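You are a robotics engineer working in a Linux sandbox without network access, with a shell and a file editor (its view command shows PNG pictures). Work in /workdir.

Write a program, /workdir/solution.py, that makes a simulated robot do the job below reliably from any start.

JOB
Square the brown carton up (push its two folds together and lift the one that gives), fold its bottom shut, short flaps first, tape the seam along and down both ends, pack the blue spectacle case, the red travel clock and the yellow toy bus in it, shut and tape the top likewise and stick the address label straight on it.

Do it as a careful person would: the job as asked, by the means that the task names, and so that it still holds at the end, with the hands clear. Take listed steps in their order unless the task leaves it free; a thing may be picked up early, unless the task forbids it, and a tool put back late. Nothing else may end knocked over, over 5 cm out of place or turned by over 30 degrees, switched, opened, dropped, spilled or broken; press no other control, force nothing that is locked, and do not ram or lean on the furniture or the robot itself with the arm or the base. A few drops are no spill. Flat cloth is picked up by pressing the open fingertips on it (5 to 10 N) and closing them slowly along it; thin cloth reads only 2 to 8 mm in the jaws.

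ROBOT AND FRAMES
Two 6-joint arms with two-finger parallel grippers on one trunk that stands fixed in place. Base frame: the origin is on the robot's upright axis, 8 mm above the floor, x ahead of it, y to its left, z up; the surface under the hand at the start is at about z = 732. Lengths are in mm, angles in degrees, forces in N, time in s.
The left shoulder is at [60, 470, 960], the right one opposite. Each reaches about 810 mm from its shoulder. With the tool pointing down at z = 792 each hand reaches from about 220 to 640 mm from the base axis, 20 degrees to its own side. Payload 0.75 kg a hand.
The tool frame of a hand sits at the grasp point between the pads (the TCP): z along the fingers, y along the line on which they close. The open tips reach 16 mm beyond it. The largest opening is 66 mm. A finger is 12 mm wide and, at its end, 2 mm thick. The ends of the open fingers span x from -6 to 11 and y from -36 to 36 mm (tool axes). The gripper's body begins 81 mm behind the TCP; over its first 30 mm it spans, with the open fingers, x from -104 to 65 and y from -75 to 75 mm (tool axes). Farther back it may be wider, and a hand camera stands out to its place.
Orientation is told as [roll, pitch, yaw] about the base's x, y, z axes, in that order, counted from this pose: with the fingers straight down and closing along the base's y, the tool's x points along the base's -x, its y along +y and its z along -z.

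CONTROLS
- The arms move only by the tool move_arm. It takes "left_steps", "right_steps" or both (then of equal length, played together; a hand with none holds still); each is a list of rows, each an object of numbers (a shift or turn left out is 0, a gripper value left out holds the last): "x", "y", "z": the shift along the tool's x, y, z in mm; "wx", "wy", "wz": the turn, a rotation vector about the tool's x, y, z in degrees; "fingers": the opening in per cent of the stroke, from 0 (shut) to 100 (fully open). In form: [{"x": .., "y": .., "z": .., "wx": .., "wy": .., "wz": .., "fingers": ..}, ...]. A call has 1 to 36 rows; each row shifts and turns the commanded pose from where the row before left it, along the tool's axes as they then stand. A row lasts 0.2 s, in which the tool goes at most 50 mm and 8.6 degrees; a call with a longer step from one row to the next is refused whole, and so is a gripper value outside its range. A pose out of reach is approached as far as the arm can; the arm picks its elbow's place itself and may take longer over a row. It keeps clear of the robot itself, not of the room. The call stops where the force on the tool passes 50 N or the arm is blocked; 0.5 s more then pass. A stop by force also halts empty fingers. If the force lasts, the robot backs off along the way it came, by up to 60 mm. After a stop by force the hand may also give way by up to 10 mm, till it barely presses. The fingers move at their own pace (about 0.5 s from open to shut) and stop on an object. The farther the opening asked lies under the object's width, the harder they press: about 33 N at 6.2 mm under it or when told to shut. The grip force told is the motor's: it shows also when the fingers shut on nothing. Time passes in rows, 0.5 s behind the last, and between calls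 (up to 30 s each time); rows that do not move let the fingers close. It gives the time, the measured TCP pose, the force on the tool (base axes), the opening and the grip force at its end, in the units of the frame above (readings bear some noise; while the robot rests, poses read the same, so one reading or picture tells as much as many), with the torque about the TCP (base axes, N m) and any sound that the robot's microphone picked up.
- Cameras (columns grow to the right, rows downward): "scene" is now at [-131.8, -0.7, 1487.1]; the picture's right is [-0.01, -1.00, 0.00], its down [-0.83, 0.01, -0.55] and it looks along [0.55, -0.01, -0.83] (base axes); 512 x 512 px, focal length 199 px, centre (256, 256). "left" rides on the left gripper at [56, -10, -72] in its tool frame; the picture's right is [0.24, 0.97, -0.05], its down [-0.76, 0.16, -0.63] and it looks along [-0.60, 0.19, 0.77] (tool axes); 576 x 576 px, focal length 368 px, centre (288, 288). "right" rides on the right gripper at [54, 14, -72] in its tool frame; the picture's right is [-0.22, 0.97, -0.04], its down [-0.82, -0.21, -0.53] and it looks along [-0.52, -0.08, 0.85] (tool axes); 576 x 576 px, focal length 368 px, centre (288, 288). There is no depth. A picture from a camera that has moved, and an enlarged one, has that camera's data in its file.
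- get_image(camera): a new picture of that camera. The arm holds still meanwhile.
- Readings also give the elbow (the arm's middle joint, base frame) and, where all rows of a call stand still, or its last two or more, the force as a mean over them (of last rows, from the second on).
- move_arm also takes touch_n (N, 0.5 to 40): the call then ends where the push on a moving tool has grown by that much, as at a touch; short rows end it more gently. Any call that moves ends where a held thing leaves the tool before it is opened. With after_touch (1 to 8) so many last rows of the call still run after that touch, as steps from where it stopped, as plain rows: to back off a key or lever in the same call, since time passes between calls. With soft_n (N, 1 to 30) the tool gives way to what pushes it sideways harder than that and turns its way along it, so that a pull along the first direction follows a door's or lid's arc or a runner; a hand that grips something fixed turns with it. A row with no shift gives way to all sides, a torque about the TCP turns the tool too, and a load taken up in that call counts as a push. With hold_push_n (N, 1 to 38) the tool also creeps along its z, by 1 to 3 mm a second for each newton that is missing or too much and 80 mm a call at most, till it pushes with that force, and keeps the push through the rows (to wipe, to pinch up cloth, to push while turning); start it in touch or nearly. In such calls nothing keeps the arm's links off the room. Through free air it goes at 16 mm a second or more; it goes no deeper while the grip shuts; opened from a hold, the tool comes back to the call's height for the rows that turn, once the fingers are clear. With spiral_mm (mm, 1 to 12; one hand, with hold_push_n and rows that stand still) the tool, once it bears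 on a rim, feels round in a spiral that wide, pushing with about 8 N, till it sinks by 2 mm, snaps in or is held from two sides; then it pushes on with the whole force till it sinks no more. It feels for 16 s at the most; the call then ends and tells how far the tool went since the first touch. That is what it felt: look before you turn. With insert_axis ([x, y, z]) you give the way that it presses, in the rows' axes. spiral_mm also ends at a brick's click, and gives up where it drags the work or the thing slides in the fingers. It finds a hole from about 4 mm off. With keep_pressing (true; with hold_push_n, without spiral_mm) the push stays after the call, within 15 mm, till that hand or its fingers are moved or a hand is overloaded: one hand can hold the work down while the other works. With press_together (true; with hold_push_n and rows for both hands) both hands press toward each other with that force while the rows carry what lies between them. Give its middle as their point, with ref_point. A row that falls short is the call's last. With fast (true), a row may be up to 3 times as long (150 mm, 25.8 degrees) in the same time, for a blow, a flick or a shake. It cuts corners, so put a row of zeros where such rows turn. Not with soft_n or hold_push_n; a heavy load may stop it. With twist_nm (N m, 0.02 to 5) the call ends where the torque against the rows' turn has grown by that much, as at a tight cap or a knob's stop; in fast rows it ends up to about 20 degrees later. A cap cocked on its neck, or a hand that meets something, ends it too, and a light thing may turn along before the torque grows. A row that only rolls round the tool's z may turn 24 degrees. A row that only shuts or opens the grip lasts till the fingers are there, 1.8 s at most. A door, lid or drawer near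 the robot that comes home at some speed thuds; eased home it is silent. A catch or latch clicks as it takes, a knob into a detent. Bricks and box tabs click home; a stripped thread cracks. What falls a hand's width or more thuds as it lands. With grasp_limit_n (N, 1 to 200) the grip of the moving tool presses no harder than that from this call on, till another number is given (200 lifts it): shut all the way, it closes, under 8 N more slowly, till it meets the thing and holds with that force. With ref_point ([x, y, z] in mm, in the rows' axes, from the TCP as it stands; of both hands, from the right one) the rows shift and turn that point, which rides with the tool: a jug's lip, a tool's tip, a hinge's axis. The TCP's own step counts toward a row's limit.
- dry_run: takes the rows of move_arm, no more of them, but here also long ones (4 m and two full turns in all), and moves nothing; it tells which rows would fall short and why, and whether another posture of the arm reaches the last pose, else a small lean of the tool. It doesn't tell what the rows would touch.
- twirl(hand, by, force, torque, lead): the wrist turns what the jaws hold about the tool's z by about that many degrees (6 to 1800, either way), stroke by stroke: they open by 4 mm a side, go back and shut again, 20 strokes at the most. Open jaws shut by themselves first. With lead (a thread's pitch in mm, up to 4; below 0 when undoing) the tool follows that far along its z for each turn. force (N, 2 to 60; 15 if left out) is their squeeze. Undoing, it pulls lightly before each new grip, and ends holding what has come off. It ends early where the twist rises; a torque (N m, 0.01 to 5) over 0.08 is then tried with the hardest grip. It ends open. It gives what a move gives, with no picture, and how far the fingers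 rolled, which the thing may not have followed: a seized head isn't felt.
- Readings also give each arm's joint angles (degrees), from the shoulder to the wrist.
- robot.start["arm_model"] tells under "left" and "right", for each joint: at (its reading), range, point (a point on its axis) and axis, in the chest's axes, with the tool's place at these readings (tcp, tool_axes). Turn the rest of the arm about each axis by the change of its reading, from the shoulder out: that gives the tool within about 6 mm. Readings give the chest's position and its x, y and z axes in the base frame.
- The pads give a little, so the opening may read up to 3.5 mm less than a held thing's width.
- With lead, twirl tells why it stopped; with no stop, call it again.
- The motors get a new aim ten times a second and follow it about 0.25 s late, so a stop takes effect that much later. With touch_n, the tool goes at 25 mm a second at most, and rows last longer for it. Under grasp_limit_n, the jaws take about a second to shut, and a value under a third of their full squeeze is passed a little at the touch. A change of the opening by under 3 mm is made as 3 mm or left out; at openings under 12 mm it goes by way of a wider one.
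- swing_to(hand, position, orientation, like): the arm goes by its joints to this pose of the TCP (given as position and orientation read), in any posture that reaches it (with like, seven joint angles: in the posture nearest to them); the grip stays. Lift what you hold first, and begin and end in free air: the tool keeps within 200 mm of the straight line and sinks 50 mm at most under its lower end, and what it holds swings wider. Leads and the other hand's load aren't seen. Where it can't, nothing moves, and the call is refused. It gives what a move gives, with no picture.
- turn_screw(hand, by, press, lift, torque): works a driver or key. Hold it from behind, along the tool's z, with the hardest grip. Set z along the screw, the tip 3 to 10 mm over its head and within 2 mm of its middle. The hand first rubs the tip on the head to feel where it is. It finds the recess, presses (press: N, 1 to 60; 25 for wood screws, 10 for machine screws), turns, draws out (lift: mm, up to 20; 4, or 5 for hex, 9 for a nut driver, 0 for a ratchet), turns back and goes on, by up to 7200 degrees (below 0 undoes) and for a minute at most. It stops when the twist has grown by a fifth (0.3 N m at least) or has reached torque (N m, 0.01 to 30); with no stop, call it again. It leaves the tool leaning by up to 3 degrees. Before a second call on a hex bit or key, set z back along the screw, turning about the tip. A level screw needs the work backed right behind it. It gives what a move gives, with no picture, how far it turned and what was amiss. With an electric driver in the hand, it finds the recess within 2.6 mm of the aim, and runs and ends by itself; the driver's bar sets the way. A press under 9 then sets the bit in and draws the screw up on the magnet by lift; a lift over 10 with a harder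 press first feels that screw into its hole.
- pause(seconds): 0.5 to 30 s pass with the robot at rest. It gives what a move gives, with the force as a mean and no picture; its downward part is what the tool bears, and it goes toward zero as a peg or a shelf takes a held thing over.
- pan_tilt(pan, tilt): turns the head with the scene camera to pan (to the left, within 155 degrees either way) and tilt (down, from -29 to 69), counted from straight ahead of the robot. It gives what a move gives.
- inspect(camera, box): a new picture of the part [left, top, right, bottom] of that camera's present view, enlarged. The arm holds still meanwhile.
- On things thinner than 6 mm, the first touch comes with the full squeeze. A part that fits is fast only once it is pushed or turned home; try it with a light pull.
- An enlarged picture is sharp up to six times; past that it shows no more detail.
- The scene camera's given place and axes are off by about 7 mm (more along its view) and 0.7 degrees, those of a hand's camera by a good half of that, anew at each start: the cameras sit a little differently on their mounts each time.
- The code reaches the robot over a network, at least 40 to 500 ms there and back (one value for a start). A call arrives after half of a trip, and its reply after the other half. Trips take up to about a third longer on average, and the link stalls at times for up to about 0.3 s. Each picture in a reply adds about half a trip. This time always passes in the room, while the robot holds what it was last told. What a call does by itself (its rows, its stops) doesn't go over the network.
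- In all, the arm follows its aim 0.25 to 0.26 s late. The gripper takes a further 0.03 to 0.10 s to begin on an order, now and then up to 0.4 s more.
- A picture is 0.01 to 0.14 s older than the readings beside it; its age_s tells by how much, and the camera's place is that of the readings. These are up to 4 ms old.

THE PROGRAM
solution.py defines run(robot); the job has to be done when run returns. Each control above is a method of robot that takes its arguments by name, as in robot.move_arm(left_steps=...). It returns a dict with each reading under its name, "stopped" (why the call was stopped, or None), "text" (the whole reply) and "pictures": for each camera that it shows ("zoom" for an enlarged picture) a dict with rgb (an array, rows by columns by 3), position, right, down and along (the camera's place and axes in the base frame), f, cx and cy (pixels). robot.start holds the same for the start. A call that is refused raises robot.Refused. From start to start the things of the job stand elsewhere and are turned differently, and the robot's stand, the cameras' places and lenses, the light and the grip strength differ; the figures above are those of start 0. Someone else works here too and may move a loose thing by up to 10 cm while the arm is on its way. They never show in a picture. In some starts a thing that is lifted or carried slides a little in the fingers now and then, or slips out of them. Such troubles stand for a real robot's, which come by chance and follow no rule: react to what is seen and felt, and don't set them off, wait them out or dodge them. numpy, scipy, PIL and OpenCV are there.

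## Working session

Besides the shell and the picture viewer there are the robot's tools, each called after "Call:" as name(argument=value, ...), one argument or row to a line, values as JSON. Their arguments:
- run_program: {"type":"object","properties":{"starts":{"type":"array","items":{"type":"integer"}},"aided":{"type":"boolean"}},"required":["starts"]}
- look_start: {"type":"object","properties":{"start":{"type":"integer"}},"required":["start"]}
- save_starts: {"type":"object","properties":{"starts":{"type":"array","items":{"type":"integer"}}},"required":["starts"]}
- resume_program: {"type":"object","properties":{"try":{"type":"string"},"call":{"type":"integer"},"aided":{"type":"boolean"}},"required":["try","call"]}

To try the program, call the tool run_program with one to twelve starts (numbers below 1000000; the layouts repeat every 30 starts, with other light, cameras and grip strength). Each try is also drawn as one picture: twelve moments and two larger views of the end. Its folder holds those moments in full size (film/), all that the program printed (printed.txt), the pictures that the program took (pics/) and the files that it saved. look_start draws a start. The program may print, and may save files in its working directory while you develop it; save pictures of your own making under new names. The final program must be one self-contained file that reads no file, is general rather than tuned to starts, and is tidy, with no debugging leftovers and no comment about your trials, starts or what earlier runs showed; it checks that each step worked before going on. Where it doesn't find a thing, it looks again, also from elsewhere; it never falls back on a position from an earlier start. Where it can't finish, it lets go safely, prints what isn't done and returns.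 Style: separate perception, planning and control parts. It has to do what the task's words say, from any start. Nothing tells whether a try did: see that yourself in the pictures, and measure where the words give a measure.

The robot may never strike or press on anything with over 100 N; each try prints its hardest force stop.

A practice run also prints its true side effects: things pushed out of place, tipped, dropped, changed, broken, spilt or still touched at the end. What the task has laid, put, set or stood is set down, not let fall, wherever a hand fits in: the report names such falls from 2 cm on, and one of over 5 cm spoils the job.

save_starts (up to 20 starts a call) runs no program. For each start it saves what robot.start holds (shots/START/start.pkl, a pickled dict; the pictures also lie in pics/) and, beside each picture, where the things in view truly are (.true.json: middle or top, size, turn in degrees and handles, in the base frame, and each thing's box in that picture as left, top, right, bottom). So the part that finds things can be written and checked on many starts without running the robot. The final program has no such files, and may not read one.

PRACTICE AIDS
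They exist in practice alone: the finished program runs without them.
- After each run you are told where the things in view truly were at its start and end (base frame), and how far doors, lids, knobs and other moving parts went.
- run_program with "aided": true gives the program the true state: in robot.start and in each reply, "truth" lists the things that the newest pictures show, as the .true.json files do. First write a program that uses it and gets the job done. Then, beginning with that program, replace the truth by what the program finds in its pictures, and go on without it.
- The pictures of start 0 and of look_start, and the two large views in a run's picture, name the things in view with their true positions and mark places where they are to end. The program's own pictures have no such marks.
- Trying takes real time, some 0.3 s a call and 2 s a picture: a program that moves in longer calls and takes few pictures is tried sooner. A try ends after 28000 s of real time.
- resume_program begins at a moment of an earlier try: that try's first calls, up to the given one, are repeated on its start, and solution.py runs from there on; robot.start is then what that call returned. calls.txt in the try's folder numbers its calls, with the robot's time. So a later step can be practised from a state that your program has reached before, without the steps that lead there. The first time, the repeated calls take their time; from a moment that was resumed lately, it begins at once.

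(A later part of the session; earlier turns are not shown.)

View /workdir/runs/094_start1/film.png

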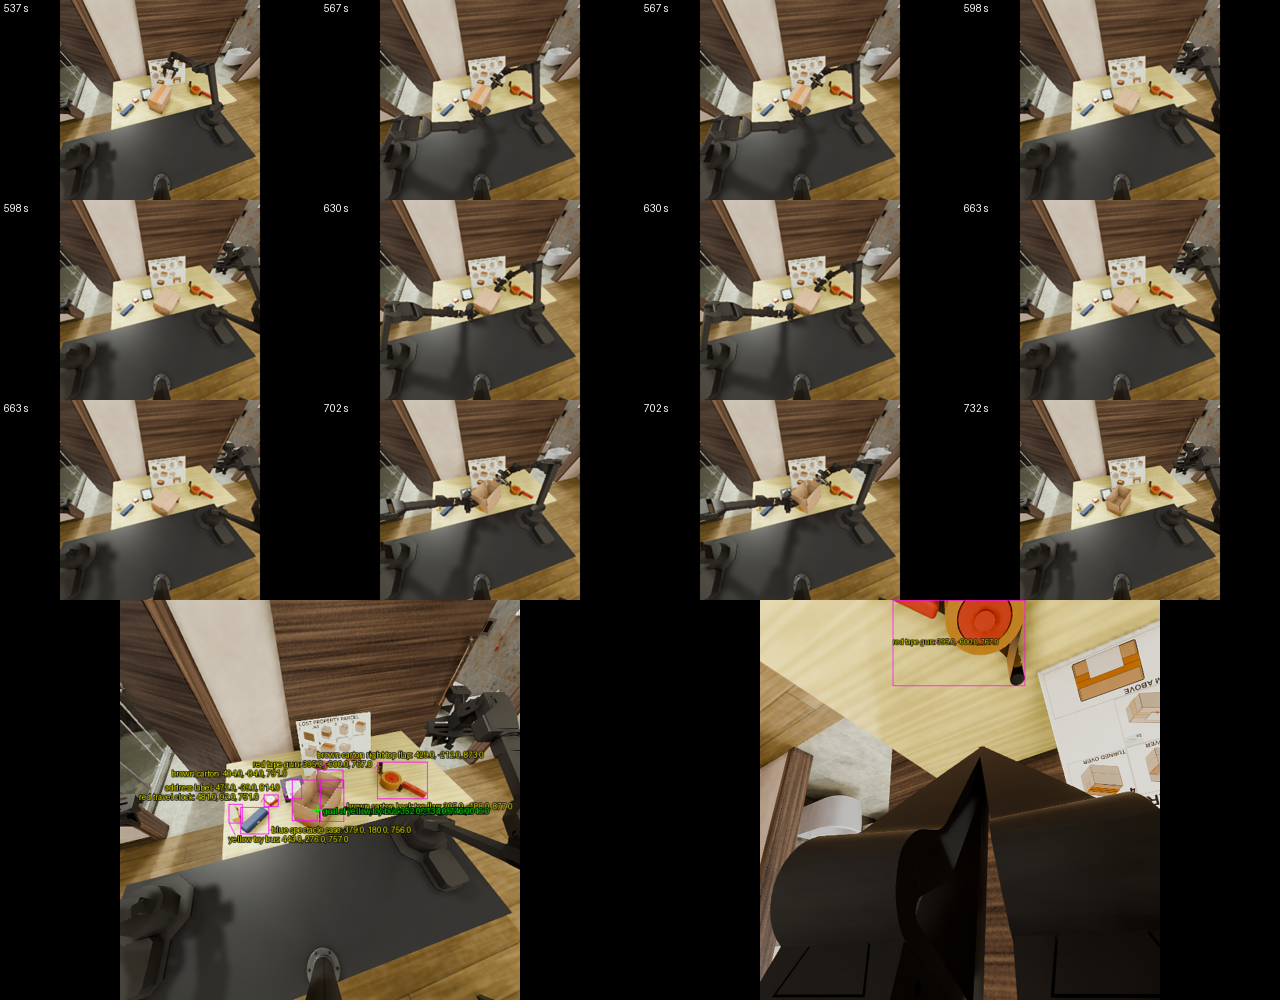

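```bash
cd /workdir && cat dev/s.sh; bash dev/s.sh 094_start1 | tail -40; bash dev/s.sh 095_start16 | tail -30; cat src/z_dev.py
```

```text
#!/bin/bash
# short log without the truth's angles
bash /workdir/dev/l.sh "$@" | sed 's/ [a-z]*f=[-0-9]*//g; s/ [a-z]w=[0-9]*//g; s/<<lambda>//; s/colours_in<//' | grep -v '^  File'
#248 squeeze L [290,-55,882] sf[-14,-1,-6] F[0,0,1] w0 R [427,-193,887] sf[9,-19,-10] F[1,-1,7] w0
#249 squeeze L [282,-54,881] sf[-6,-2,-1] F[0,-2,-1] w0 R [434,-204,887] sf[3,-8,-8] F[1,4,3] w0
#250 squeeze L [264,-42,914] sf[-1,-2,-2] F[0,0,-2] w0 R [450,-225,912] sf[0,0,0] F[0,0,-1] w0
#253 t=598 view [342,-181,884] -47 180
  carton q=0.32 len=2574 [340,-185,739] yaw -46.9 corner 92.5 [1,0,0,0]
site [350,-130,-44]
#257 t=627 view [342,-181,884] -47 180
  carton q=0.34 len=2231 [340,-186,739] yaw -46.9 corner 92.5 [1,0,0,0]
#258 squeeze L [220,-111,807] sf[2,-3,-1] F[0,2,2] w0 R [401,-302,806] sf[-1,0,1] F[-2,1,2] w0
#259 !! move_arm  ["left hand out of reach,approached as far as the arm can: row 1 (row 1: the arm would meet the robot's body; short by 8 mm and 1 degrees)"]
#259 squeeze L [220,-111,807] sf[15,-16,-1] F[0,2,1] w0 R [400,-299,806] sf[-12,10,0] F[2,-1,-1] w0
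#260 squeeze L [235,-114,816] sf[0,-13,-10] F[0,1,1] w0 R [390,-289,807] sf[-2,0,0] F[3,-1,-2] w0
#261 squeeze L [237,-114,932] sf[-2,-13,-14] F[0,-1,-1] w0 R [386,-289,917] sf[2,-1,0] F[-1,-1,-1] w0
#262 squeeze L [265,-39,925] sf[5,-14,-8] F[1,-3,-1] w0 R [426,-202,917] sf[5,-5,0] F[-2,0,1] w0
#263 squeeze L [267,-40,847] sf[3,-13,-8] F[-1,1,2] w0 R [441,-191,886] sf[-10,-17,-47] F[1,-1,34] w0
#264 squeeze L [257,-39,847] sf[13,-14,-6] F[1,-2,-1] w0 R [442,-191,886] sf[-11,-16,-44] F[-2,6,26] w0
#265 squeeze L [237,-26,876] sf[20,-14,-3] F[1,-1,-1] w0 R [462,-233,884] sf[-18,13,-10] F[1,0,-1] w0
#266 travel L [238,452,1029] sf[12,-12,1] F[1,0,0] w0
#268 travel R [282,-541,1111] sf[-12,11,-1] F[0,0,1] w0
#270 t=663 view [341,-169,884] -51 180
  carton q=0.33 len=2581 [339,-173,739] yaw -51 corner 92.5 [3,0,1,0]
site [350,-130,-44]
#274 t=690 view [341,-169,884] -51 180
  carton q=0.35 len=2253 [339,-173,739] yaw -50.6 corner 92.5 [3,0,1,0]
#275 squeeze L [225,-93,809] sf[2,-1,-2] F[-1,2,1] w0 R [389,-294,807] sf[1,0,0] F[-2,0,2] w0
#276 squeeze L [237,-106,808] sf[1,-1,-2] F[-1,2,1] w0 R [382,-280,808] sf[-2,0,-1] F[1,1,-2] w0
#277 squeeze L [238,-109,808] sf[0,2,-2] F[-7,11,2] w0 R [382,-280,810] sf[-2,0,-3] F[8,-7,-2] w0
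#278 squeeze L [239,-109,922] sf[0,1,-4] F[-6,9,-1] w0 R [378,-282,916] sf[1,2,1] F[6,-7,-2] w0
#279 squeeze L [269,-56,922] sf[1,3,-5] F[-4,2,-1] w0 R [430,-209,917] sf[1,2,1] F[3,-7,1] w0
#280 squeeze L [270,-51,840] sf[0,-2,-1] F[-6,8,1] w0 R [430,-207,839] sf[1,0,0] F[5,-6,0] w0
#281 squeeze L [272,-51,835] sf[-2,-2,-1] F[-7,9,1] w0 R [430,-208,835] sf[0,1,-1] F[7,-7,0] w0
#282 squeeze L [272,-52,832] sf[-2,-1,-3] F[-7,8,1] w0 R [430,-209,830] sf[0,1,0] F[7,-7,0] w0
#283 squeeze L [271,-54,828] sf[-1,1,-5] F[-7,9,0] w0 R [431,-209,825] sf[0,2,-1] F[6,-9,2] w0
#284 squeeze L [271,-54,824] sf[-1,2,-5] F[-9,13,3] w0 R [430,-209,821] sf[0,2,-2] F[4,-7,3] w0
#285 squeeze L [271,-55,824] sf[-1,2,-10] F[-9,14,7] w0 R [432,-209,816] sf[-1,2,-2] F[4,-6,2] w0
#286 squeeze L [270,-55,823] sf[0,2,-6] F[0,0,-2] w0 R [432,-209,818] sf[-2,2,-1] F[1,0,-2] w0
#287 squeeze L [255,-39,877] sf[2,-1,-3] F[1,-3,-2] w0 R [444,-221,874] sf[0,2,0] F[1,0,-1] w0
#291 t=732 view  [404,-84,791] -46 90
  carton q=0.32 len=3402 [298,-187,791] yaw -45 corner 92 [1,0,1,1]
== turn_over done #291 t=732
#284 squeeze L [354,22,974] sf[-3,1,-3] F[-7,7,-1] w0 R [514,-135,974] sf[-2,5,-3] F[8,-7,-3] w0
#285 squeeze L [324,-11,974] sf[1,3,-3] F[-7,9,0] w0 R [487,-167,973] sf[-1,4,-2] F[11,-4,-1] w0
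#286 squeeze L [323,-12,877] sf[3,4,-2] F[-4,4,0] w0 R [486,-166,877] sf[0,3,-2] F[5,-4,1] w0
#287 squeeze L [323,-11,871] sf[3,3,-1] F[-6,5,2] w0 R [486,-166,870] sf[0,3,0] F[5,-5,0] w0
#288 squeeze L [323,-11,867] sf[2,3,-2] F[-6,4,1] w0 R [487,-166,866] sf[0,3,-1] F[5,-4,0] w0
#289 squeeze L [323,-11,863] sf[2,3,-3] F[-5,5,2] w0 R [486,-166,861] sf[0,3,-1] F[6,-6,0] w0
#290 squeeze L [323,-11,858] sf[2,3,-3] F[-6,5,2] w0 R [487,-166,859] sf[-1,3,-4] F[6,-7,2] w0
#291 squeeze L [323,-10,861] sf[3,2,-3] F[0,-2,-2] w0 R [486,-167,860] sf[0,3,-2] F[2,0,-1] w0
#292 squeeze L [312,6,911] sf[1,-2,-1] F[0,1,-2] w0 R [498,-177,913] sf[1,1,-3] F[-1,0,-2] w0
#295 t=794 view  [398,-95,737] -43 0
  carton q=0.23 len=2823 [396,-93,737] yaw 137 corner 91.2 [-24,1,-1,0]
site [395,-90,-44]
#299 t=819 view [398,-95,737] -43 0
  carton q=0.24 len=2282 [395,-94,737] yaw 136.7 corner 91.2 [-24,1,-1,0]
#300 squeeze L [325,18,807] sf[1,1,-1] F[0,0,2] w0 R [513,-155,804] sf[4,-1,1] F[-2,-1,1] w0
#301 squeeze L [337,7,806] sf[2,-1,0] F[-3,5,2] w0 R [504,-144,808] sf[0,1,-3] F[5,0,-1] w0
#302 squeeze L [338,4,805] sf[1,2,0] F[-7,10,1] w0 R [505,-145,809] sf[-1,2,-3] F[9,-5,-1] w0
#303 squeeze L [340,4,868] sf[-1,2,-3] F[-7,7,-2] w0 R [505,-147,865] sf[-1,4,-1] F[7,-7,-2] w0
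#304 squeeze L [311,-18,866] sf[2,3,-1] F[-7,9,0] w0 R [476,-170,866] sf[0,2,-2] F[10,-6,-2] w0
#305 squeeze L [310,-19,841] sf[4,4,-3] F[-5,4,0] w0 R [475,-170,839] sf[0,3,-1] F[5,-5,1] w0
#306 squeeze L [309,-19,834] sf[4,4,-1] F[-5,4,0] w0 R [475,-170,833] sf[1,3,-1] F[4,-6,0] w0
#307 squeeze L [309,-20,829] sf[4,4,-1] F[-6,6,0] w0 R [475,-171,828] sf[1,3,0] F[4,-6,1] w0
#308 squeeze L [310,-19,823] sf[4,4,0] F[-6,5,0] w0 R [475,-170,824] sf[1,3,-1] F[6,-5,0] w0
#309 squeeze L [310,-20,822] sf[3,4,-4] F[-7,7,4] w0 R [475,-171,820] sf[0,4,-3] F[5,-7,3] w0
#310 squeeze L [311,-21,822] sf[2,5,-9] F[-8,9,10] w0 R [477,-172,815] sf[-1,4,-3] F[5,-7,3] w0
#311 squeeze L [310,-19,819] sf[4,3,-3] F[0,-2,-1] w0 R [477,-171,818] sf[-1,4,-2] F[1,-1,-1] w0
#312 squeeze L [301,-2,874] sf[-1,-1,-1] F[0,0,-1] w0 R [487,-181,875] sf[2,1,-2] F[0,0,-2] w0
#315 t=857 view  [445,-39,788] -43 90
  carton q=0.33 len=3475 [347,-145,790] yaw -43 corner 91 [-1,1,1,-1]
== turn_over done #315 t=857


# ------------------------------------------------------------------ development harness
import pickle, json, base64, time, sys, zlib
from PIL import Image
LOG=open('log.txt','w',buffering=1)
def f1(v): return np.round(np.asarray(v, float), 1).tolist()
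def f0(v): return np.round(np.asarray(v, float)).astype(int).tolist()
_print=print
def log(*a): _print(*a,file=LOG)
def print(*a): log('PRINT',*a); _print(*a)
def plain(o):
    return pickle.dumps(o)
class Spy:
    def __init__(s,robot,n=0):
        s.r=robot; s.n=n; s.start=robot.start; s.Refused=robot.Refused; s.T={}; s.t=robot.start.get('clock',0); s.fresh={}
    def __getattr__(s,name):
        def call(**k):
            try: r=getattr(s.r,name)(**k)
            except s.Refused as e:
                s.n+=1; log(f'#{s.n} REFUSED',name,e); raise
            s.n+=1; s.t=r.get('clock',s.t)
            t=r.get('truth') or []
            if r.get('pictures'):
                s.fresh={x['name']:x for x in (t['things'] if isinstance(t,dict) else t)}; s.T.update(s.fresh)
            extra=[l for l in r['text'].split('\n') if 'reach' in l or 'heard' in l]
            if r['stopped'] or extra: log(f'#{s.n} !!',name,(r['stopped'] or '')[:150],[e[:170] for e in extra])
            return r
        return call
def short(n): return ''.join(w[0] for w in n.split()[2:])
def truth_line(T):
    c=T.get('brown carton',{})
    return ' '.join(f"{short(n)}={t['now']:.0f}" for n,t in sorted(T.items()) if 'now' in t and abs(t['now'])>1.5)+f" {c.get('centre','')} {c.get('yaw','')} {c.get('tilt','')}"
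def save_pic(rig,p,tag):
    name=f'p{rig.robot.n:03d}_{tag}'
    Image.fromarray(p.rgb).save(name+'.png')
    pickle.dump(dict(cam=tuple(p.camera),f=p.focal,c=p.centre,hidden=np.packbits(p.hidden) if getattr(p,'hidden',None) is not None else None,truth=rig.robot.fresh,table=rig.calibration.table,errors=rig.calibration.errors,
        arms={h:(a.q_read,a.width) for h,a in rig.arms.items()}),open(name+'.pkl','wb'))
_raw,_view,_move=Rig.raw_view,Rig.view,Rig.move
def _raw2(s,*a):
    p=_raw(s,*a)
    if sys._getframe(1).f_code.co_name!='view': save_pic(s,p,'raw')
    return p
def _view2(s,*a):
    dump(JOB,s.robot.n)
    p=_view(s,*a); f=sys._getframe(1); tag=f.f_code.co_name.strip('<>_'); save_pic(s,p,tag); log(f'#{s.robot.n} t={s.robot.t:.0f} view {tag}<{f.f_back.f_code.co_name}',truth_line(s.robot.fresh)); return p
def _move2(s,*a,**k):
    ok=_move(s,*a,**k); f=sys._getframe(1)
    if f.f_code.co_name in ('grip','shift'): f=f.f_back
    if f.f_code.co_name!='travel' or max(norm(x.shortfall) for h,x in s.arms.items() if h in k)>8:
        log(f'#{s.robot.n} {f.f_code.co_name}',*[f"{h[0].upper()} {f0(x.tip)} sf{f0(x.shortfall)} F{f0(x.force)} w{x.width:.0f}".replace(', ',',') for h,x in s.arms.items() if h in k])
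    return ok
_hv=Rig.hand_view
def _hv2(s,side):
    dump(JOB,s.robot.n); p=_hv(s,side); save_pic(s,p,'hand'); log(f'#{s.robot.n} hand view'); return p
Rig.hand_view=_hv2
_view2.__name__='view'
Rig.raw_view,Rig.view,Rig.move=_raw2,_view2,_move2

class _P(pickle.Pickler):
    def persistent_id(s,o):
        if isinstance(o,Spy): return 'robot'
        if isinstance(o,Kind) or (isinstance(o,type) and globals().get(o.__name__) is o): return next(k for k,v in globals().items() if v is o)
class _U(pickle.Unpickler):
    def persistent_load(s,k): return s.spy if k=='robot' else globals()[k]
def dump(job,name):
    job.rig.wide_view.rgb=job.rig.wide_view.rgb[:,:1]*0
    with open(f'cp_{name}.pkl','wb') as f: _P(f).dump((job.rig.robot.n,job.__dict__))
def checkpoint(job,name):
    dump(job,name)
    log(f'== {name} done #{job.rig.robot.n} t={job.rig.robot.t:.0f}')
_look=Scene.look_at_carton; _quality=Edges.quality
def _quality2(s,l):
    r=_quality(s,l); s.last=r; Edges.last=r; return r
def _look2(s,*a,**k):
    c=_look(s,*a,**k); pickle.dump([[tuple(x.base),*x[1:]] for x in (a[0],c or a[0])]+[{n:v for n,v in k.items() if n!='shapes'}],open(f'p{s.view.__self__.robot.n:03d}.fit','wb'))
    log('  carton q=%.2f len=%.0f'%Edges.last,*((f0(c.panels()[0].corners().mean(0)),'yaw %.1f corner %.1f'%(c.base.yaw,c.corner),f0(c.flaps)) if c else ('NONE',))); return c
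Scene.look_at_carton=_look2; Edges.quality=_quality2
def run(robot):
    import io, traceback
    global JOB
    spy=Spy(robot); job=JOB=Job(spy)
    if STATE:
        loaded=[]
        for st in STATE:
            u=_U(io.BytesIO(zlib.decompress(base64.b64decode(st)))); u.spy=spy; loaded.append(u.load())
        spy.n,d=min(loaded,key=lambda x:sum(np.abs(x[1]['arms'][h].q_read-job.arms[h].q_read).sum()+np.abs(x[1]['arms'][h].force-job.arms[h].force).sum()*.01 for h in SIDES)); job.__dict__.update(d); log('resumed at',spy.n)
        for a in job.arms.values(): a.__dict__.setdefault('opening',a.width)
    for name in DEV_STEPS:
        try: (getattr(job,name) if hasattr(job,name) else lambda: globals()[name](job))()
        except Exception as e:
            log(traceback.format_exc()); print('FAILED',name,f'#{spy.n}',repr(e)[:150]); break
        checkpoint(job,name)
```

```bash
cd /workdir && cat src/m_control.py src/h_plan.py
```

```text
# ======================================================================================
# Control
# ======================================================================================

class Arm(Kinematics):
    """What is known of one arm: its readings, where it is meant to be, and the command that holds it there."""

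    def __init__(self, side, calibration, reply):
        super().__init__(side)
        self.calibration, self.load = calibration, NO_LOAD
        self.read(reply)
        self.forget_command()
        self.opening = self.width

    def read(self, reply):
        turn = Rotation.from_euler('xyz', reply[self.side + '_orientation'], degrees=True).as_matrix()
        reading = Pose(vec(*reply[self.side + '_position']), turn @ TOOL_DOWN)
        self.q_read = self.inverse(reading, np.delete(reply[self.side + '_joint angles'], 2))
        self.width = reply[self.side + '_gripper_width']
        self.force = vec(*reply[self.side + '_force'])

    def forget_command(self):
        """After a stop the command is only roughly known, till the next swing sets it anew."""
        self.command, self.sure = self.forward(self.q_read), False
        self.q_aim, self.moving, self.push = self.q_read, np.zeros(6), NO_PUSH

    @property
    def zeros(self):
        return self.calibration.joints(self.side)

    @property
    def q(self):
        return self.q_read + self.zeros

    @property
    def pose(self):
        return self.forward(self.q)

    @property
    def tip(self):
        return self.pose.at(TIP)

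    @property
    def aim(self):
        return self.forward(self.q_aim + self.zeros)

    @property
    def shortfall(self):
        """The way from the fingertips to where they are meant to be."""
        return self.aim.at(TIP) - self.tip

    def solids(self):
        return hand_solids(self.pose, self.width) + [link.corners() for link in self.links(self.q)]

    def boxes(self):
        return hand_boxes(self.pose) + self.links(self.q) + self.load.placed(self.pose)

    def command_for(self, pose, push, moving):
        q = self.inverse(pose, self.q_aim) - self.zeros
        return self.forward(q + self.lead(q, moving, push, self.load))

    def next_row(self, pose, width, push):
        q = self.inverse(pose, self.q_aim) - self.zeros
        self.moving = np.clip(self.moving + (q - self.q_aim) / 0.15, -1, 1)
        command = self.command_for(pose, push, self.moving)
        step = self.command.inverse() @ command
        shift, turn = step.p, to_rotvec(step.R)
        shift, turn = shift / max(1.0, norm(shift) / 49), turn / max(1.0, norm(turn) / 8.4)
        self.command, self.q_aim, self.push = self.command @ Pose(shift, from_rotvec(turn)), q, push
        row = dict(zip(('x', 'y', 'z', 'wx', 'wy', 'wz'), np.round((*shift, *turn), 4).tolist()))
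        if width is not None:
            self.opening, row['fingers'] = width, float(np.clip(100 * width / WIDEST, 0, 100))
        return row


class Rig:
    """The robot's controls, with the sag and the friction of the soft joints allowed for."""

    def __init__(self, robot):
        self.robot = robot
        self.calibration = Calibration()
        self.arms = {side: Arm(side, self.calibration, robot.start) for side in SIDES}
        self.wide_view = None
        self.heard = []

    def _take(self, reply):
        for arm in self.arms.values():
            arm.read(reply)
        self.heard += re.findall(r'\w+', ' '.join(re.findall(r'heard: (.*)', reply['text'])))
        return reply

    def _rows(self, goals, step, turn):
        """Rows that take the hands through their goals side by side."""
        rows = {side: [] for side in goals}
        for index in range(max(map(len, goals.values()))):
            legs, count = [], 1
            for side, own in goals.items():
                arm, goal = self.arms[side], own[min(index, len(own) - 1)]
                end = goal._replace(pose=goal.pose or arm.aim)
                legs.append((arm, Goal(arm.aim, arm.opening, arm.push), end))
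                distance, angle = arm.command.gap(arm.command_for(end.pose, end.push, arm.moving))
                count = max(count, int(np.ceil(max(distance / step, angle / turn))))
            for share in np.arange(1, count + 1) / count:
                for arm, start, end in legs:
                    rows[arm.side].append(arm.next_row(*start.toward(end, share)))
        return rows

    def move(self, step=36.0, turn=7.0, rest=0, **orders):
        """Lead one hand or both (left=..., right=...) through poses or goals; False if that was stopped.

        Other orders are passed on to the robot."""
        goals = {side: as_goals(orders.pop(side)) for side in SIDES if side in orders}
        rows = {side: own + [{'x': 0.0}] * rest for side, own in self._rows(goals, step, turn).items()}
        for first in range(0, len(next(iter(rows.values()))), 36):
            part = {side + '_steps': own[first:first + 36] for side, own in rows.items()}
            reply = self._take(self.robot.move_arm(**part, **orders))
            if reply['stopped']:
                for side in SIDES if 'measured one' in reply['stopped'] else goals:
                    self.arms[side].forget_command()
                return False
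            for side in goals:
                self.arms[side].sure &= side + ' hand out of reach' not in reply['text'] and 'hold_push_n' not in orders
        return True

    def grip(self, **widths):
        """Set the jaws of one hand or both, with the arms at rest."""
        return self.move(rest=2, **{side: Goal(None, width, self.arms[side].push) for side, width in widths.items()})

    def swing(self, side, pose):
        """Go to a pose in free air by the robot's own means, which also sets the command anew."""
        arm = self.arms[side]
        q = arm.inverse(pose) - arm.zeros
        moving = np.clip(q - arm.q_read, -1, 1)
        command = arm.forward(q + arm.lead(q, moving, NO_PUSH, arm.load))
        orientation = Rotation.from_matrix(command.R @ TOOL_DOWN).as_euler('xyz', degrees=True)
        try:
            reply = self._take(self.robot.swing_to(hand=side, position=command.p.tolist(),
                                                   orientation=orientation.tolist(), like=np.insert(q, 2, 0).tolist()))
        except self.robot.Refused:
            return False
        arm.forget_command()
        if not reply['stopped']:
            arm.command, arm.sure, arm.q_aim, arm.moving = command, True, q, moving
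        return arm.sure

    def turn_head(self, pan, tilt):
        self._take(self.robot.pan_tilt(pan=pan, tilt=tilt))
        self._take(self.robot.pause(seconds=0.5))
        self.wide_view = Picture.from_reply(self.robot.get_image(camera='scene')['pictures']['scene'])

    def raw_view(self, point, reach):
        """An enlarged picture of what lies within some mm of a point, with the camera as it is told."""
        size = self.wide_view.rgb.shape[0]
        half = int(np.clip(reach * self.wide_view.scale(point), 30, size / 2))
        left, top = np.clip(self.wide_view.project(point).astype(int) - half, 0, size - 2 * half).tolist()
        reply = self.robot.inspect(camera='scene', box=[left, top, left + 2 * half, top + 2 * half])
        return Picture.from_reply(reply['pictures']['zoom'])

    def view(self, point, reach):
        """The same with the calibrated camera, and the mask of what the robot itself hides."""
        picture = self.raw_view(point, reach).corrected(self.calibration.camera)
        solids = [solid for arm in self.arms.values() for solid in arm.solids()]
        picture.hidden = picture.cover(solids + TRUNK_SOLIDS, 1 + 4 * picture.scale(point))
        return picture

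    def hand_view(self, side):
        """A picture from a hand's camera, likewise."""
        arm, picture = self.arms[side], Picture.from_reply(self.robot.get_image(camera=side)['pictures'][side])
        picture.camera = arm.pose @ arm.forward(arm.q_read).inverse() @ picture.camera
        picture.hidden = picture.cover(hand_solids(arm.pose, arm.width)[:2] + TRUNK_SOLIDS, 15)
        return picture


# ======================================================================================
# Planning: room for an arm
# ======================================================================================

def around(*ranges):
    """All combinations of some values, each range given with its best value first; the best come first."""
    ranks = grid(*[np.arange(len(values)) for values in ranges])
    order = np.argsort(((ranks / np.maximum(ranks.max(0), 2)) ** 2).sum(1), kind='stable')
    return [tuple(values[k] for values, k in zip(ranges, rank)) for rank in ranks[order]]


def either_way(reach, step):
    return sorted(steps(reach, step), key=abs)


class Choice(namedtuple('Choice', 'option slack')):
    """An option with its slack: 1 or more is ample, at 0 or less it will not do and the choice is false."""

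    def __bool__(self):
        return bool(self.slack > 0)

    @property
    def needed(self):
        """The option, where the job cannot go on without one."""
        if not self:
            raise Cramped('there is no room for the hands')
        return self.option


def best_of(options, slack):
    """The first option with ample slack. The more fair ones have been seen, the less will do."""
    best, fair = Choice(None, 0.0), 0
    for option in options:
        choice = Choice(option, slack(option))
        best = max(best, choice, key=lambda each: each.slack)
        if best.slack * (1 + fair / 4) >= 1:
            break
        fair += bool(choice)
    return best


def least(slacks):
    """Make one slack of those that a generator yields, ending at the first that will not do."""
    def slack(option):
        lowest = 1.0
        for value in slacks(option):
            lowest = min(lowest, float(value))
            if lowest <= 0:
                break
        return lowest
    return slack


class Room:
    """What one arm, with its hand and its load, has to keep clear of."""

    def __init__(self, side, boxes, width=WIDEST, load=NO_LOAD):
        self.arm, self.blocks = Kinematics(side), Blocks(boxes)
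        self.hand = np.vstack([hand_points(round(width))] + [edge_points(box.corners(), 35) for box in load.boxes])

    def gaps(self, q):
        tool, joints, _ = self.arm.chain(q)
        ends = link_box(joints[2], joints[3], 32).corners()
        forearm = np.linspace(ends[::2], ends[1::2], 8).reshape(-1, 3)
        return self.blocks.gaps(np.vstack([tool.at(self.hand), forearm]))

    def slack(self, way, gap=12.0):
        """1 or more where a way is well within reach and clear by the gap, 0 or less where it is not at all."""
        angles = [self.arm.inverse(goal.pose) for goal in as_goals(way)]
        slack = min(map(self.arm.margin, angles)) / 12
        if slack <= 0 or np.abs(np.diff(angles, axis=0)).max(initial=0) > 170:
            return 0.0
        return min(slack, min(self.gaps(q).min() for q in angles) / gap)

    def choose(self, options, gap=12.0):
        """The best of some ways."""
        return best_of(options, lambda way: self.slack(way, gap))

    def _raised(self, q, shift):
        raised = self.arm.inverse(self.arm.forward(q).shifted(shift), q)
        raised[2] = max(raised[2], CRANK + 20)
        return raised if self.arm.margin(raised) > 0 and np.abs(raised - q).max() < 60 else vec(*raised[:3], *q[3:])

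    def _detours(self, start, goal):
        yield []
        for lift in (50, 100, 170, 250):
            first, last = self._raised(start, lift * UP), self._raised(goal, lift * UP)
            yield from ([last], [first], [first, last])
        chance = np.random.default_rng(0)
        for _ in range(150):
            first, middle, last = (self._raised(q, chance.uniform((-spread, -spread, 0), (spread, spread, 2 * spread)))
                                   for q, spread in ((start, 60), ((start + goal) / 2, 170), (goal, 60)))
            yield [first, middle, last]

    def _spaced(self, corners):
        path = []
        for a, b in zip(corners, corners[1:]):
            poses = [self.arm.forward(q) for q in np.linspace(a, b, 5)]
            rows = max(np.max(np.divide(p.gap(n), (32, 6.4))) for p, n in zip(poses, poses[1:])) * 4
            path += list(np.linspace(a, b, int(max(rows, np.abs(b - a).max() / 12)) + 2)[1:])
        return path

    def route(self, start, pose):
        """Poses that lead from some joint angles to a pose, giving all things a berth."""
        goal = self.arm.inverse(pose)
        ends = [(self.arm.forward(q).p, self.gaps(q)) for q in (start, goal)]

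        def is_clear(q, slope, berth):
            here = self.arm.forward(q).p
            needed = np.min([gaps - 5 + slope * norm(here - end) for end, gaps in ends], 0)
            return (self.gaps(q) >= np.minimum(needed, berth)).all()

        for care in ((0.25, 30), (0, 30), (0, 14), (0, 3)):
            for detour in self._detours(start, goal):
                path = self._spaced([start, *detour, goal])
                if all(is_clear(q, *care) for q in path):
                    return [self.arm.forward(q) for q in path]
        raise Trouble(f'there is no free way for the {self.arm.side} hand')


def raised(side, pose, height):
    """A pose with the fingertips straight above another's, and the hand leaning as far as its reach asks."""
    arm, tip = Kinematics(side), pose.at(TIP) + height * UP
    outward = rot_z(heading(tip - arm.shoulder))
    poses = [tip_pose(tip, outward @ rot_y(-lean) @ outward.T @ pose.R) for lean in range(0, 25, 3)]
    return best_of(poses, lambda each: arm.margin(arm.inverse(each)) / 6).option or poses[0]


def choose_ways(ways, boxes, width=WIDEST):
    """For each hand the best of the ways that ways(side) yields."""
    chosen, slack = {}, 1.0
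    for side in SIDES:
        choice = Room(side, boxes, width).choose(ways(side))
        if not choice:
            return choice
        chosen[side], slack = choice.option, min(slack, choice.slack)
    return Choice(chosen, slack)
```

```bash
cd /workdir && cat src/n_hands.py src/b_robot.py
```

```text
def persistent(step):
    """Make a step begin anew after a mishap, a few times over."""
    @functools.wraps(step)
    def attempts(worker, *arguments):
        for tries_left in range(11, -1, -1):
            try:
                return step(worker, *arguments)
            except Mishap as mishap:
                if not tries_left:
                    raise Trouble(str(mishap)) from None
                print(f'Once more, since {mishap}.')
                worker.back_off()
    return attempts


class Worker:
    """The skills that the steps of the job share: going about safely, and looking again."""

    HEAD = (-15, 53)

    def __init__(self, robot):
        self.rig = Rig(robot)
        self.arms = self.rig.arms
        self.scene = Scene(self.rig.calibration, self.rig.view)
        self.held, self.stood_back = {}, False

    def gap_to_other(self, side, pose, width):
        arm = self.arms[side]
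        room = Room(side, self.arms[OTHER[side]].boxes(), arm.width if width is None else width, arm.load)
        return room.gaps(arm.inverse(pose)).min()

    def travel(self, side, pose, width=None):
        """Take a hand through free air to a pose."""
        arm, scene = self.arms[side], self.scene
        if self.gap_to_other(side, pose, width) < 5 and not self.arms[OTHER[side]].push.any():
            self.park(OTHER[side])
        for _ in range(3):
            boxes = scene.boxes() + [scene.top()] + self.arms[OTHER[side]].boxes()
            boxes += [] if Carton in scene.taken else [scene.carton.box]
            path = Room(side, boxes, max(arm.width, width or 0), arm.load).route(arm.q, pose)
            arrived = self.rig.move(**{side: [Goal(step, width) for step in path]})
            self.check_hold(side)
            if arrived and (not arm.sure or norm(arm.shortfall) > 5):
                self.rig.swing(side, pose)
            if arrived and arm.sure:
                return
        raise Trouble(f'the {side} hand does not get to its place')

    def travel_both(self, goals):
        for side in sorted(goals, key=lambda side: -self.gap_to_other(side, *goals[side][:2])):
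            self.travel(side, *goals[side][:2])

    def shift(self, shifts, width=None, **options):
        """Move hands straight by so much from where they are meant to be."""
        return self.rig.move(**options, **{side: Goal(self.arms[side].aim.shifted(shift), width)
                                           for side, shift in shifts.items()})

    def set_down(self, side, pose, slide):
        """Lower a load till the table takes it over; it may have slid in the jaws by up to so many mm."""
        arm = self.arms[side]
        borne = np.clip(arm.shortfall[2], -3, 0) - 3
        for height in np.arange(slide, -5, -5):
            if not self.rig.move(step=6, **{side: pose.shifted(height * UP)}) or arm.shortfall[2] < borne:
                break

    def withdraw(self, side, height):
        self.rig.move(step=15, **{side: raised(side, self.arms[side].aim, height)})

    def back_off(self):
        """Raise the hands that are at the carton."""
        box = self.scene.carton.box
        for side, arm in reversed(self.arms.items()):
            lowest = arm.pose.at(arm.load.contact)
            if box.distance(lowest) < 25:
                self.rig.move(step=10, **{side: Goal()})
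                self.withdraw(side, box.corners()[:, 2].max() + 40 - lowest[2])

    def park(self, *sides):
        for side in sides:
            if self.arms[side].pose.gap(PARKED[side])[0] > 20:
                self.travel(side, PARKED[side])

    def from_elsewhere(self, look, free_hands=()):
        """Repeat a look till it finds something: with the hands out of the way, then with the head turned."""
        found = look()
        self.stood_back = not found
        if not found:
            self.park(*free_hands)
            found = look()
        if not found:
            for pan in (14, -14):
                self.rig.turn_head(self.HEAD[0] + pan, self.HEAD[1])
                found = found or look()
            self.rig.turn_head(*self.HEAD)
        return found

    def peek_for(self, side, kind):
        """Look for a thing with a hand's camera: where it was, and along the robot's own front."""
        scene = self.scene
        spots = [thing.middle for thing in scene.lying([kind])]
        for spot in spots + [vec(210, SIDES[side] * y, scene.table) for y in (350, 150, -50)]:
            plan = plan_peek(scene, side, spot)
            if plan:
                self.travel(side, plan.option[0], WIDEST)
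                if scene.find_in(self.rig.hand_view(side), kind, spot, 160):
                    return scene.things[kind]
        raise Trouble(f'the {kind.name} is nowhere to be seen')

    def find(self, kind):
        side = 'right' if kind is GUN else 'left'
        self.park(side)
        thing = self.from_elsewhere(lambda: self.scene.look_for(kind), SIDES)
        return thing or self.peek_for(side, kind)

    def find_carton(self, guess, free_hands=SIDES, **latitude):
        self.scene.carton = guess
        carton = self.from_elsewhere(lambda: self.scene.look_at_carton(guess, **latitude), free_hands)
        if not carton:
            raise Trouble('the carton is not to be seen in the shape that it should have')
        return carton

    def check_unmoved(self, seen, planned):
        """Make sure that the last look left both a thing and the hands where they were expected."""
        moved, turned = seen.gap(planned)
        if moved > 10 or turned > 8 or self.stood_back:
            raise Mishap('a thing is not where it was')

    def survey(self):
        if not self.from_elsewhere(lambda: self.scene.survey() is None):
            raise Trouble(f'the {self.scene.survey() or "table"} is nowhere to be seen')
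        for kind in ITEMS:
            if kind not in self.scene.things:
                self.peek_for('left', kind)

    def drag(self, ways):
        """Slide something over the table under the shut fingers. Their push is kept even, or they would wedge."""
        def advance(share):
            moved = self.rig.move(**{side: Goal(way[1].toward(way[-2], share).shifted(rises[side] * UP), None, pushes[side])
                                     for side, way in ways.items()})
            for side, arm in arms.items():
                excess = arm.force[2] - DRAG_PUSH
                more = vec(*0.25 * (arm.shortfall - offsets[side])[:2], 0.3 * excess)
                pushes[side] = np.clip(pushes[side] + more, -12, 12)
                rises[side] = np.clip(rises[side] + 0.1 * excess, -12, 12)
            return moved

        self.travel_both({side: Goal(way[0], 0) for side, way in ways.items()})
        self.rig.move(step=8, **{side: way[1] for side, way in ways.items()})
        arms, pushes, rises = {side: self.arms[side] for side in ways}, dict.fromkeys(ways, -4 * UP), dict.fromkeys(ways, 0.0)
        offsets = {side: arm.shortfall for side, arm in arms.items()}
        for _ in range(10):
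            if not advance(0) or all(abs(arm.force[2] - DRAG_PUSH) < 3.5 for arm in arms.values()):
                break
        count = int(max(way[1].gap(way[-2])[0] for way in ways.values()) / 10) + 2
        for share in np.minimum(np.arange(1, count + 3) / count, 1):
            if not advance(share):
                break
        self.rig.move(step=10, **{side: [arm.pose.shifted(3 * UP), arm.pose.shifted(28 * UP)] for side, arm in arms.items()})

    def grasp(self, side, what, load, width):
        """Shut the jaws on a thing of about some width."""
        self.rig.grip(**{side: 0})
        self.held[side] = what, width
        self.scene.taken.add(what)
        self.check_hold(side)
        self.arms[side].load = load

    def check_hold(self, side):
        if side in self.held:
            arm, (what, width) = self.arms[side], self.held[side]
            if not 0.7 * width - 1.5 < arm.width < 1.15 * width + 2:
                self.scene.suppose_under(what, arm.pose.at(arm.load.centre))
                self.release(side, WIDEST)
                raise Mishap(f'the {side} hand has missed or lost what it was to hold')

    def release(self, side, width):
        self.arms[side].load = NO_LOAD
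        self.scene.taken.discard(self.held.pop(side)[0])
        self.rig.move(rest=1, **{side: Goal()})
        self.rig.grip(**{side: width})

    def straddle(self, side, kind, pose, width):
        """Bring the open fingers down on either side of a thing."""
        self.travel(side, from_above(pose)[0], width)
        if self.scene.is_gone(kind):
            raise Mishap(f'the {kind.name} is not where it was')
        if not self.rig.move(step=8, touch_n=15, **{side: pose}) or self.arms[side].shortfall[2] < -6:
            self.withdraw(side, 80)
            raise Mishap(f'a finger came down on the {kind.name}')

    def pick_up(self, thing, grasp):
        """Take an item in the left hand."""
        self.scene.things[thing.kind] = thing
        pose = thing.pose @ grasp
        self.straddle('left', thing.kind, pose, WIDEST)
        self.grasp('left', thing.kind, Load.held_by(pose, [thing.box], ITEM_WEIGHT), thing.size[1])
        self.shift({'left': 50 * UP}, step=12)
        self.check_hold('left')

    def put_down(self, thing, place, grasp):
        self.travel('left', (place @ grasp).shifted(30 * UP))
        self.set_down('left', place @ grasp, 9)
        self.release('left', WIDEST)
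        self.scene.things[thing.kind] = thing._replace(pose=place)
        self.withdraw('left', 60)
        self.find(thing.kind)

    def pull_nearer(self, thing):
        """Slide an item to where it can be picked up, or put aside another one that hinders this."""
        scene, plan = self.scene, plan_pull(self.scene, thing)
        if plan:
            moved, way = plan.option
            self.drag({'left': way})
            scene.things[thing.kind] = moved
            return
        for other in scene.lying(ITEMS):
            if plan_pull(scene.imagined(without=other.kind), thing) and plan_aside(scene, other):
                return self.put_aside(other.kind)
        raise Trouble(f'the {thing.kind.name} is out of reach')

    @persistent
    def put_aside(self, kind):
        """Bring an item to a free place on the left, within easy reach."""
        thing = self.find(kind)
        plan = plan_aside(self.scene, thing)
        if not plan:
            self.pull_nearer(thing)
            raise Mishap(f'the {kind.name} had to be pulled nearer')
        grasp, place = plan.option
        self.pick_up(thing, grasp)
        self.put_down(thing, place, grasp)

    def clear_site(self, options, slacks):
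        """Choose among some places for the carton, and put aside the items that are in the way there."""
        for _ in range(5):
            place, in_the_way = choose_place(self.scene, options, slacks).needed
            in_the_way += hemmed_in(self.scene, place)
            log('site', f0([*place.base.p[:2], place.base.yaw]), *[k.name.split()[1] for k in in_the_way])
            if not in_the_way:
                return place
            self.put_aside(in_the_way[0])
        raise Cramped('there is no room to work on the table')

    def show_fingers(self):
        """Show the fingertips to the head's camera in several postures."""
        seen = dict.fromkeys(SIDES, 0)
        for pair in SHOWN:
            poses = {side: tip_pose(place[:3], tool_axes(*place[3:])) for side, place in zip(SIDES, pair)}
            poses = {side: pose for side, pose in poses.items()
                     if Room(side, self.scene.boxes()).gaps(self.arms[side].inverse(pose)).min() > 25}
            if len(poses) < 2 or min(seen.values()) >= 5:
                continue
            self.travel_both({side: Goal(pose, WIDEST) for side, pose in poses.items()})
            left, right = (arm.tip for arm in self.arms.values())
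            picture = self.rig.raw_view((left + right) / 2, norm(left - right) / 2 + 100)
            for side, arm in self.arms.items():
                seen[side] += self.rig.calibration.see_fingers(picture, side, arm.q_read, arm.width)
        if min(seen.values()) < 2:
            raise Trouble('the fingertips are not to be seen')
        self.rig.calibration.solve()

    def touch_table(self, side, near):
        arm, plan = self.arms[side], plan_touch(self.scene, side, near)
        if not plan:
            return
        pose, first = plan.option[0], 8 if self.rig.calibration.touches else 28
        self.travel(side, pose.shifted(75 * UP), 0)
        if self.rig.move(step=5, touch_n=15, **{side: pose.shifted(first * UP)}):
            for height in range(first - 4, -60, -4):
                before = arm.tip[2]
                self.rig.move(**{side: pose.shifted(height * UP)})
                if before - arm.tip[2] < 1.5 and arm.shortfall[2] < -3.5:
                    self.rig.calibration.touch(side, arm.q_read)
                    break
        self.rig.move(**{side: pose.shifted(75 * UP)})

    def get_ready(self):
        """Find the things, and bring camera, arms and table into one frame."""
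        for side in SIDES:
            self.rig.swing(side, PARKED[side])
        self.rig.turn_head(*self.HEAD)
        self.survey()
        self.show_fingers()
        for side, places in (('right', ((380, -40), (330, -480))), ('left', ((330, 260), (340, 0)))):
            for near in places:
                self.touch_table(side, near)
            self.park(side)
        if not self.rig.calibration.touches:
            raise Trouble('the table is not to be felt')
        self.survey()


# ======================================================================================
# The robot's model
# ======================================================================================

SIDES = {'left': 1.0, 'right': -1.0}
OTHER = {'left': 'right', 'right': 'left'}
TOOL_DOWN = np.diag([-1.0, 1.0, -1.0])
UPPER_ARM, FOREARM, HAND, CRANK = 305.9, 300.0, 199.7, 11.31
TIP = vec(3.2, 0, 16)                               # the middle of the fingertips, in tool axes
WIDEST = 66.0
IN_SIGHT = vec(-125, 10, 175)                       # a point amid the view of a hand's camera, in tool axes
JOINT_RANGE = np.array([[-175, 175], [-104, 70], [2, 166], [-175, 175], [-105, 126], [-175, 175]], float)
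STIFFNESS = vec(90, 330, 160, 62, 90, 20)           # of the joints, N m per radian
SAG = vec(0, 0.135, 0.135, 0.8, 0.5, 0)             # degrees per N m of the arm's own weight
FRICTION = vec(0.28, 0, 0, 0.15, 0.13, 0.28)        # degrees by which a joint trails ...
LOAD_FRICTION = vec(0, 0.085, 0.11, 0, 0, 0)        # ... and the same per N m of weight
EYE = vec(-130, 0, 1490)                            # about where the head's camera is
ROBOT_PLATE = Box(upright(0, 0, 0, 0), vec(-300, -700, 800), vec(172, 700, 835))
ARM_BASES = [Box(upright(60, 470 * sign, 835, 45), vec(-88, -88, 0), vec(88, 88, 80)) for sign in SIDES.values()]
HAND_BLOCKS = [((-22, -75, -113), (15, 75, -81)),   # in tool axes: rail, motor, bracket, camera
               ((-46, -30, -185), (25, 30, -105)),
               ((-125, -26, -160), (-40, 26, -91)),
               ((15, -18, -95), (65, 18, -66))]


def tool_axes(facing, lean, roll=0.0):
    """Tool axes with the fingers leaning from straight down toward a compass direction.

    With no roll the jaws close across that direction and the hand's bracket is on top."""
    return rot_z(facing) @ rot_y(-lean) @ TOOL_DOWN @ rot_z(roll)


def tip_pose(tip, axes):
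    """The tool's pose that brings the middle of the fingertips to a point."""
    return Pose(np.asarray(tip, float) - axes @ TIP, axes)


def finger_hull(width, side, length):
    """The corners of one finger's last `length` mm, in tool axes."""
    corners = []
    for back in (0.0, length):
        for x in (-1.7 - 0.39 * back, 8.2 + 0.23 * back):
            for y in (0.1 * back, 1.7 + 0.41 * back):
                corners.append((x, side * (width / 2 + y), TIP[2] - back))
    return np.array(corners)


def hand_solids(tool, width):
    """The convex pieces of a hand, each as its corners."""
    pieces = [finger_hull(width, side, 62) for side in (1, -1)]
    pieces += [box_corners((-26, side * width / 2, -81), (22, side * (width / 2 + 27), -46)) for side in (1, -1)]
    return [tool.at(piece) for piece in pieces + [box_corners(*block) for block in HAND_BLOCKS]]


def hand_boxes(tool):
    fingers = ((-22, -55, -81), (20, 55, TIP[2]))
    return [Box(tool, vec(*low), vec(*high)) for low, high in HAND_BLOCKS + [fingers]]


def edge_points(corners, spacing=22):
    """Points along the twelve edges of a solid whose corners are ordered as a box's."""
    points = [corners]
    for a, b in itertools.combinations(range(8), 2):
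        if a ^ b in (1, 2, 4):
            points.append(np.linspace(corners[a], corners[b], int(norm(corners[b] - corners[a]) / spacing) + 2)[1:-1])
    return np.vstack(points)


TRUNK_SOLIDS = [edge_points(box.corners(), 30) for box in (ROBOT_PLATE, *ARM_BASES)]


@functools.lru_cache(maxsize=None)
def hand_points(width):
    """Points all over a hand, in tool axes."""
    return np.vstack([edge_points(piece) for piece in hand_solids(upright(0, 0, 0, 0), width)])


def link_box(start, end, radius):
    along = unit(end - start)
    axes = rot_z(heading(along)) @ rot_y(heading((along[2], norm(along[:2]))))
    return Box(Pose(start, axes), vec(-radius, -radius, -radius), vec(radius, radius, norm(end - start) + 0.6 * radius))


class Load(namedtuple('Load', 'boxes weight centre contact')):
    """What a hand carries, in tool axes, and the point with which it pushes on things."""

    @classmethod
    def held_by(cls, tool, boxes, weight, contact=None):
        boxes = [box._replace(pose=tool.inverse() @ box.pose) for box in boxes]
        return cls(boxes, weight, boxes[0].corners().mean(0), TIP if contact is None else tool.local(contact))

    def placed(self, tool):
        return [box._replace(pose=tool @ box.pose) for box in self.boxes]


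NO_LOAD = Load([], 0.0, TIP, TIP)
NO_PUSH = np.zeros(3)


class Goal(namedtuple('Goal', 'pose width push', defaults=(None, None, NO_PUSH))):
    """Where a hand is to go (None: it stays), its opening (None: as it is) and the force that it is to exert there."""

    def toward(self, other, share):
        width = None if other.width is None else self.width + share * (other.width - self.width)
        return Goal(self.pose.toward(other.pose, share), width, self.push + share * (other.push - self.push))


def as_goals(way):
    return [Goal(step) if isinstance(step, Pose) else step for step in (way if isinstance(way, list) else [way])]


class Kinematics:
    """One arm: waist, shoulder, elbow and a three-joint wrist."""

    def __init__(self, side):
        self.side = side
        self.sense = -SIDES[side]
        self.shoulder = vec(60, 470 * SIDES[side], 960)

    def chain(self, q):
        """The tool's pose, and for each joint a point on its axis and the axis."""
        s = self.sense
        waist = rot_z(s * q[0])
        elbow = self.shoulder + waist @ rot_y(q[1] + CRANK)[:, 2] * UPPER_ARM
        forearm = waist @ rot_y(q[1] + q[2]) @ rot_z(s * q[3])
        wrist = elbow + forearm[:, 2] * FOREARM
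        tool = forearm @ rot_y(q[4]) @ rot_z(s * q[5])
        points = np.array([self.shoulder, self.shoulder, elbow, wrist, wrist, wrist])
        axes = np.array([s * UP, waist[:, 1], waist[:, 1], s * forearm[:, 2], forearm[:, 1], s * tool[:, 2]])
        return Pose(wrist + tool[:, 2] * HAND, tool), points, axes

    def forward(self, q):
        return self.chain(q)[0]

    def links(self, q):
        """Boxes round the upper arm and the forearm."""
        joints = self.chain(q)[1]
        return [link_box(joints[0], joints[2], 55), link_box(joints[2], joints[3], 36)]

    def inverse(self, pose, near=None):
        """Joint angles for a pose; the elbow comes out straight where it is out of reach."""
        s = self.sense
        w = pose.p - pose.R[:, 2] * HAND - self.shoulder
        d = np.clip(norm(w), 30, UPPER_ARM + FOREARM - 1e-3)
        waist, lean = heading(w), heading((w[2], np.hypot(w[0], w[1])))
        upper = lean - np.degrees(np.arccos((UPPER_ARM ** 2 + d * d - FOREARM ** 2) / (2 * UPPER_ARM * d)))
        fore = lean + np.degrees(np.arccos((FOREARM ** 2 + d * d - UPPER_ARM ** 2) / (2 * FOREARM * d)))
        m = (rot_z(waist) @ rot_y(fore)).T @ pose.R
        q = vec(s * waist, upper - CRANK, fore - upper + CRANK, s * heading(m[:2, 2]),
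                np.degrees(np.arccos(np.clip(m[2, 2], -1, 1))), s * heading((-m[2, 0], m[2, 1])))
        flipped = vec(*q[:3], wrap(q[3] + 180), -q[4], wrap(q[5] + 180))
        if near is not None and np.abs(flipped - near).sum() < np.abs(q - near).sum():
            return flipped
        return q

    @staticmethod
    def margin(q):
        """The degrees left to a joint's end, a straight elbow or a straight wrist; the shoulder's count twice."""
        to_ends = (np.minimum(q - JOINT_RANGE[:, 0], JOINT_RANGE[:, 1] - q) * (1, 2, 1, 1, 1, 1)).min()
        return float(min(to_ends, q[2] - CRANK - 12, abs(q[4]) - 8))

    def lead(self, q, moving, push, load):
        """How far the command must lie beyond the angles q for the soft joints to get there.

        `moving` is each joint's sense of motion, `push` the force that the hand is to exert."""
        tool, points, axes = self.chain(q)

        def torque(point, force):
            return np.einsum('ij,ij->i', np.cross(point - points, force), axes) / 1000

        own = (torque(points[2], 11.8 * UP) * vec(1, 1, 0, 0, 0, 0) + torque(points[3], 6.9 * UP)
               + torque(tool.at((-10, 0, 80 - HAND)), 7.8 * UP))
        added = torque(tool.at(load.centre), load.weight * UP) + torque(tool.at(load.contact), push)
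        friction = (FRICTION + LOAD_FRICTION * np.abs(own + added)) * moving
        return SAG * own + friction + np.degrees(added / STIFFNESS)
```

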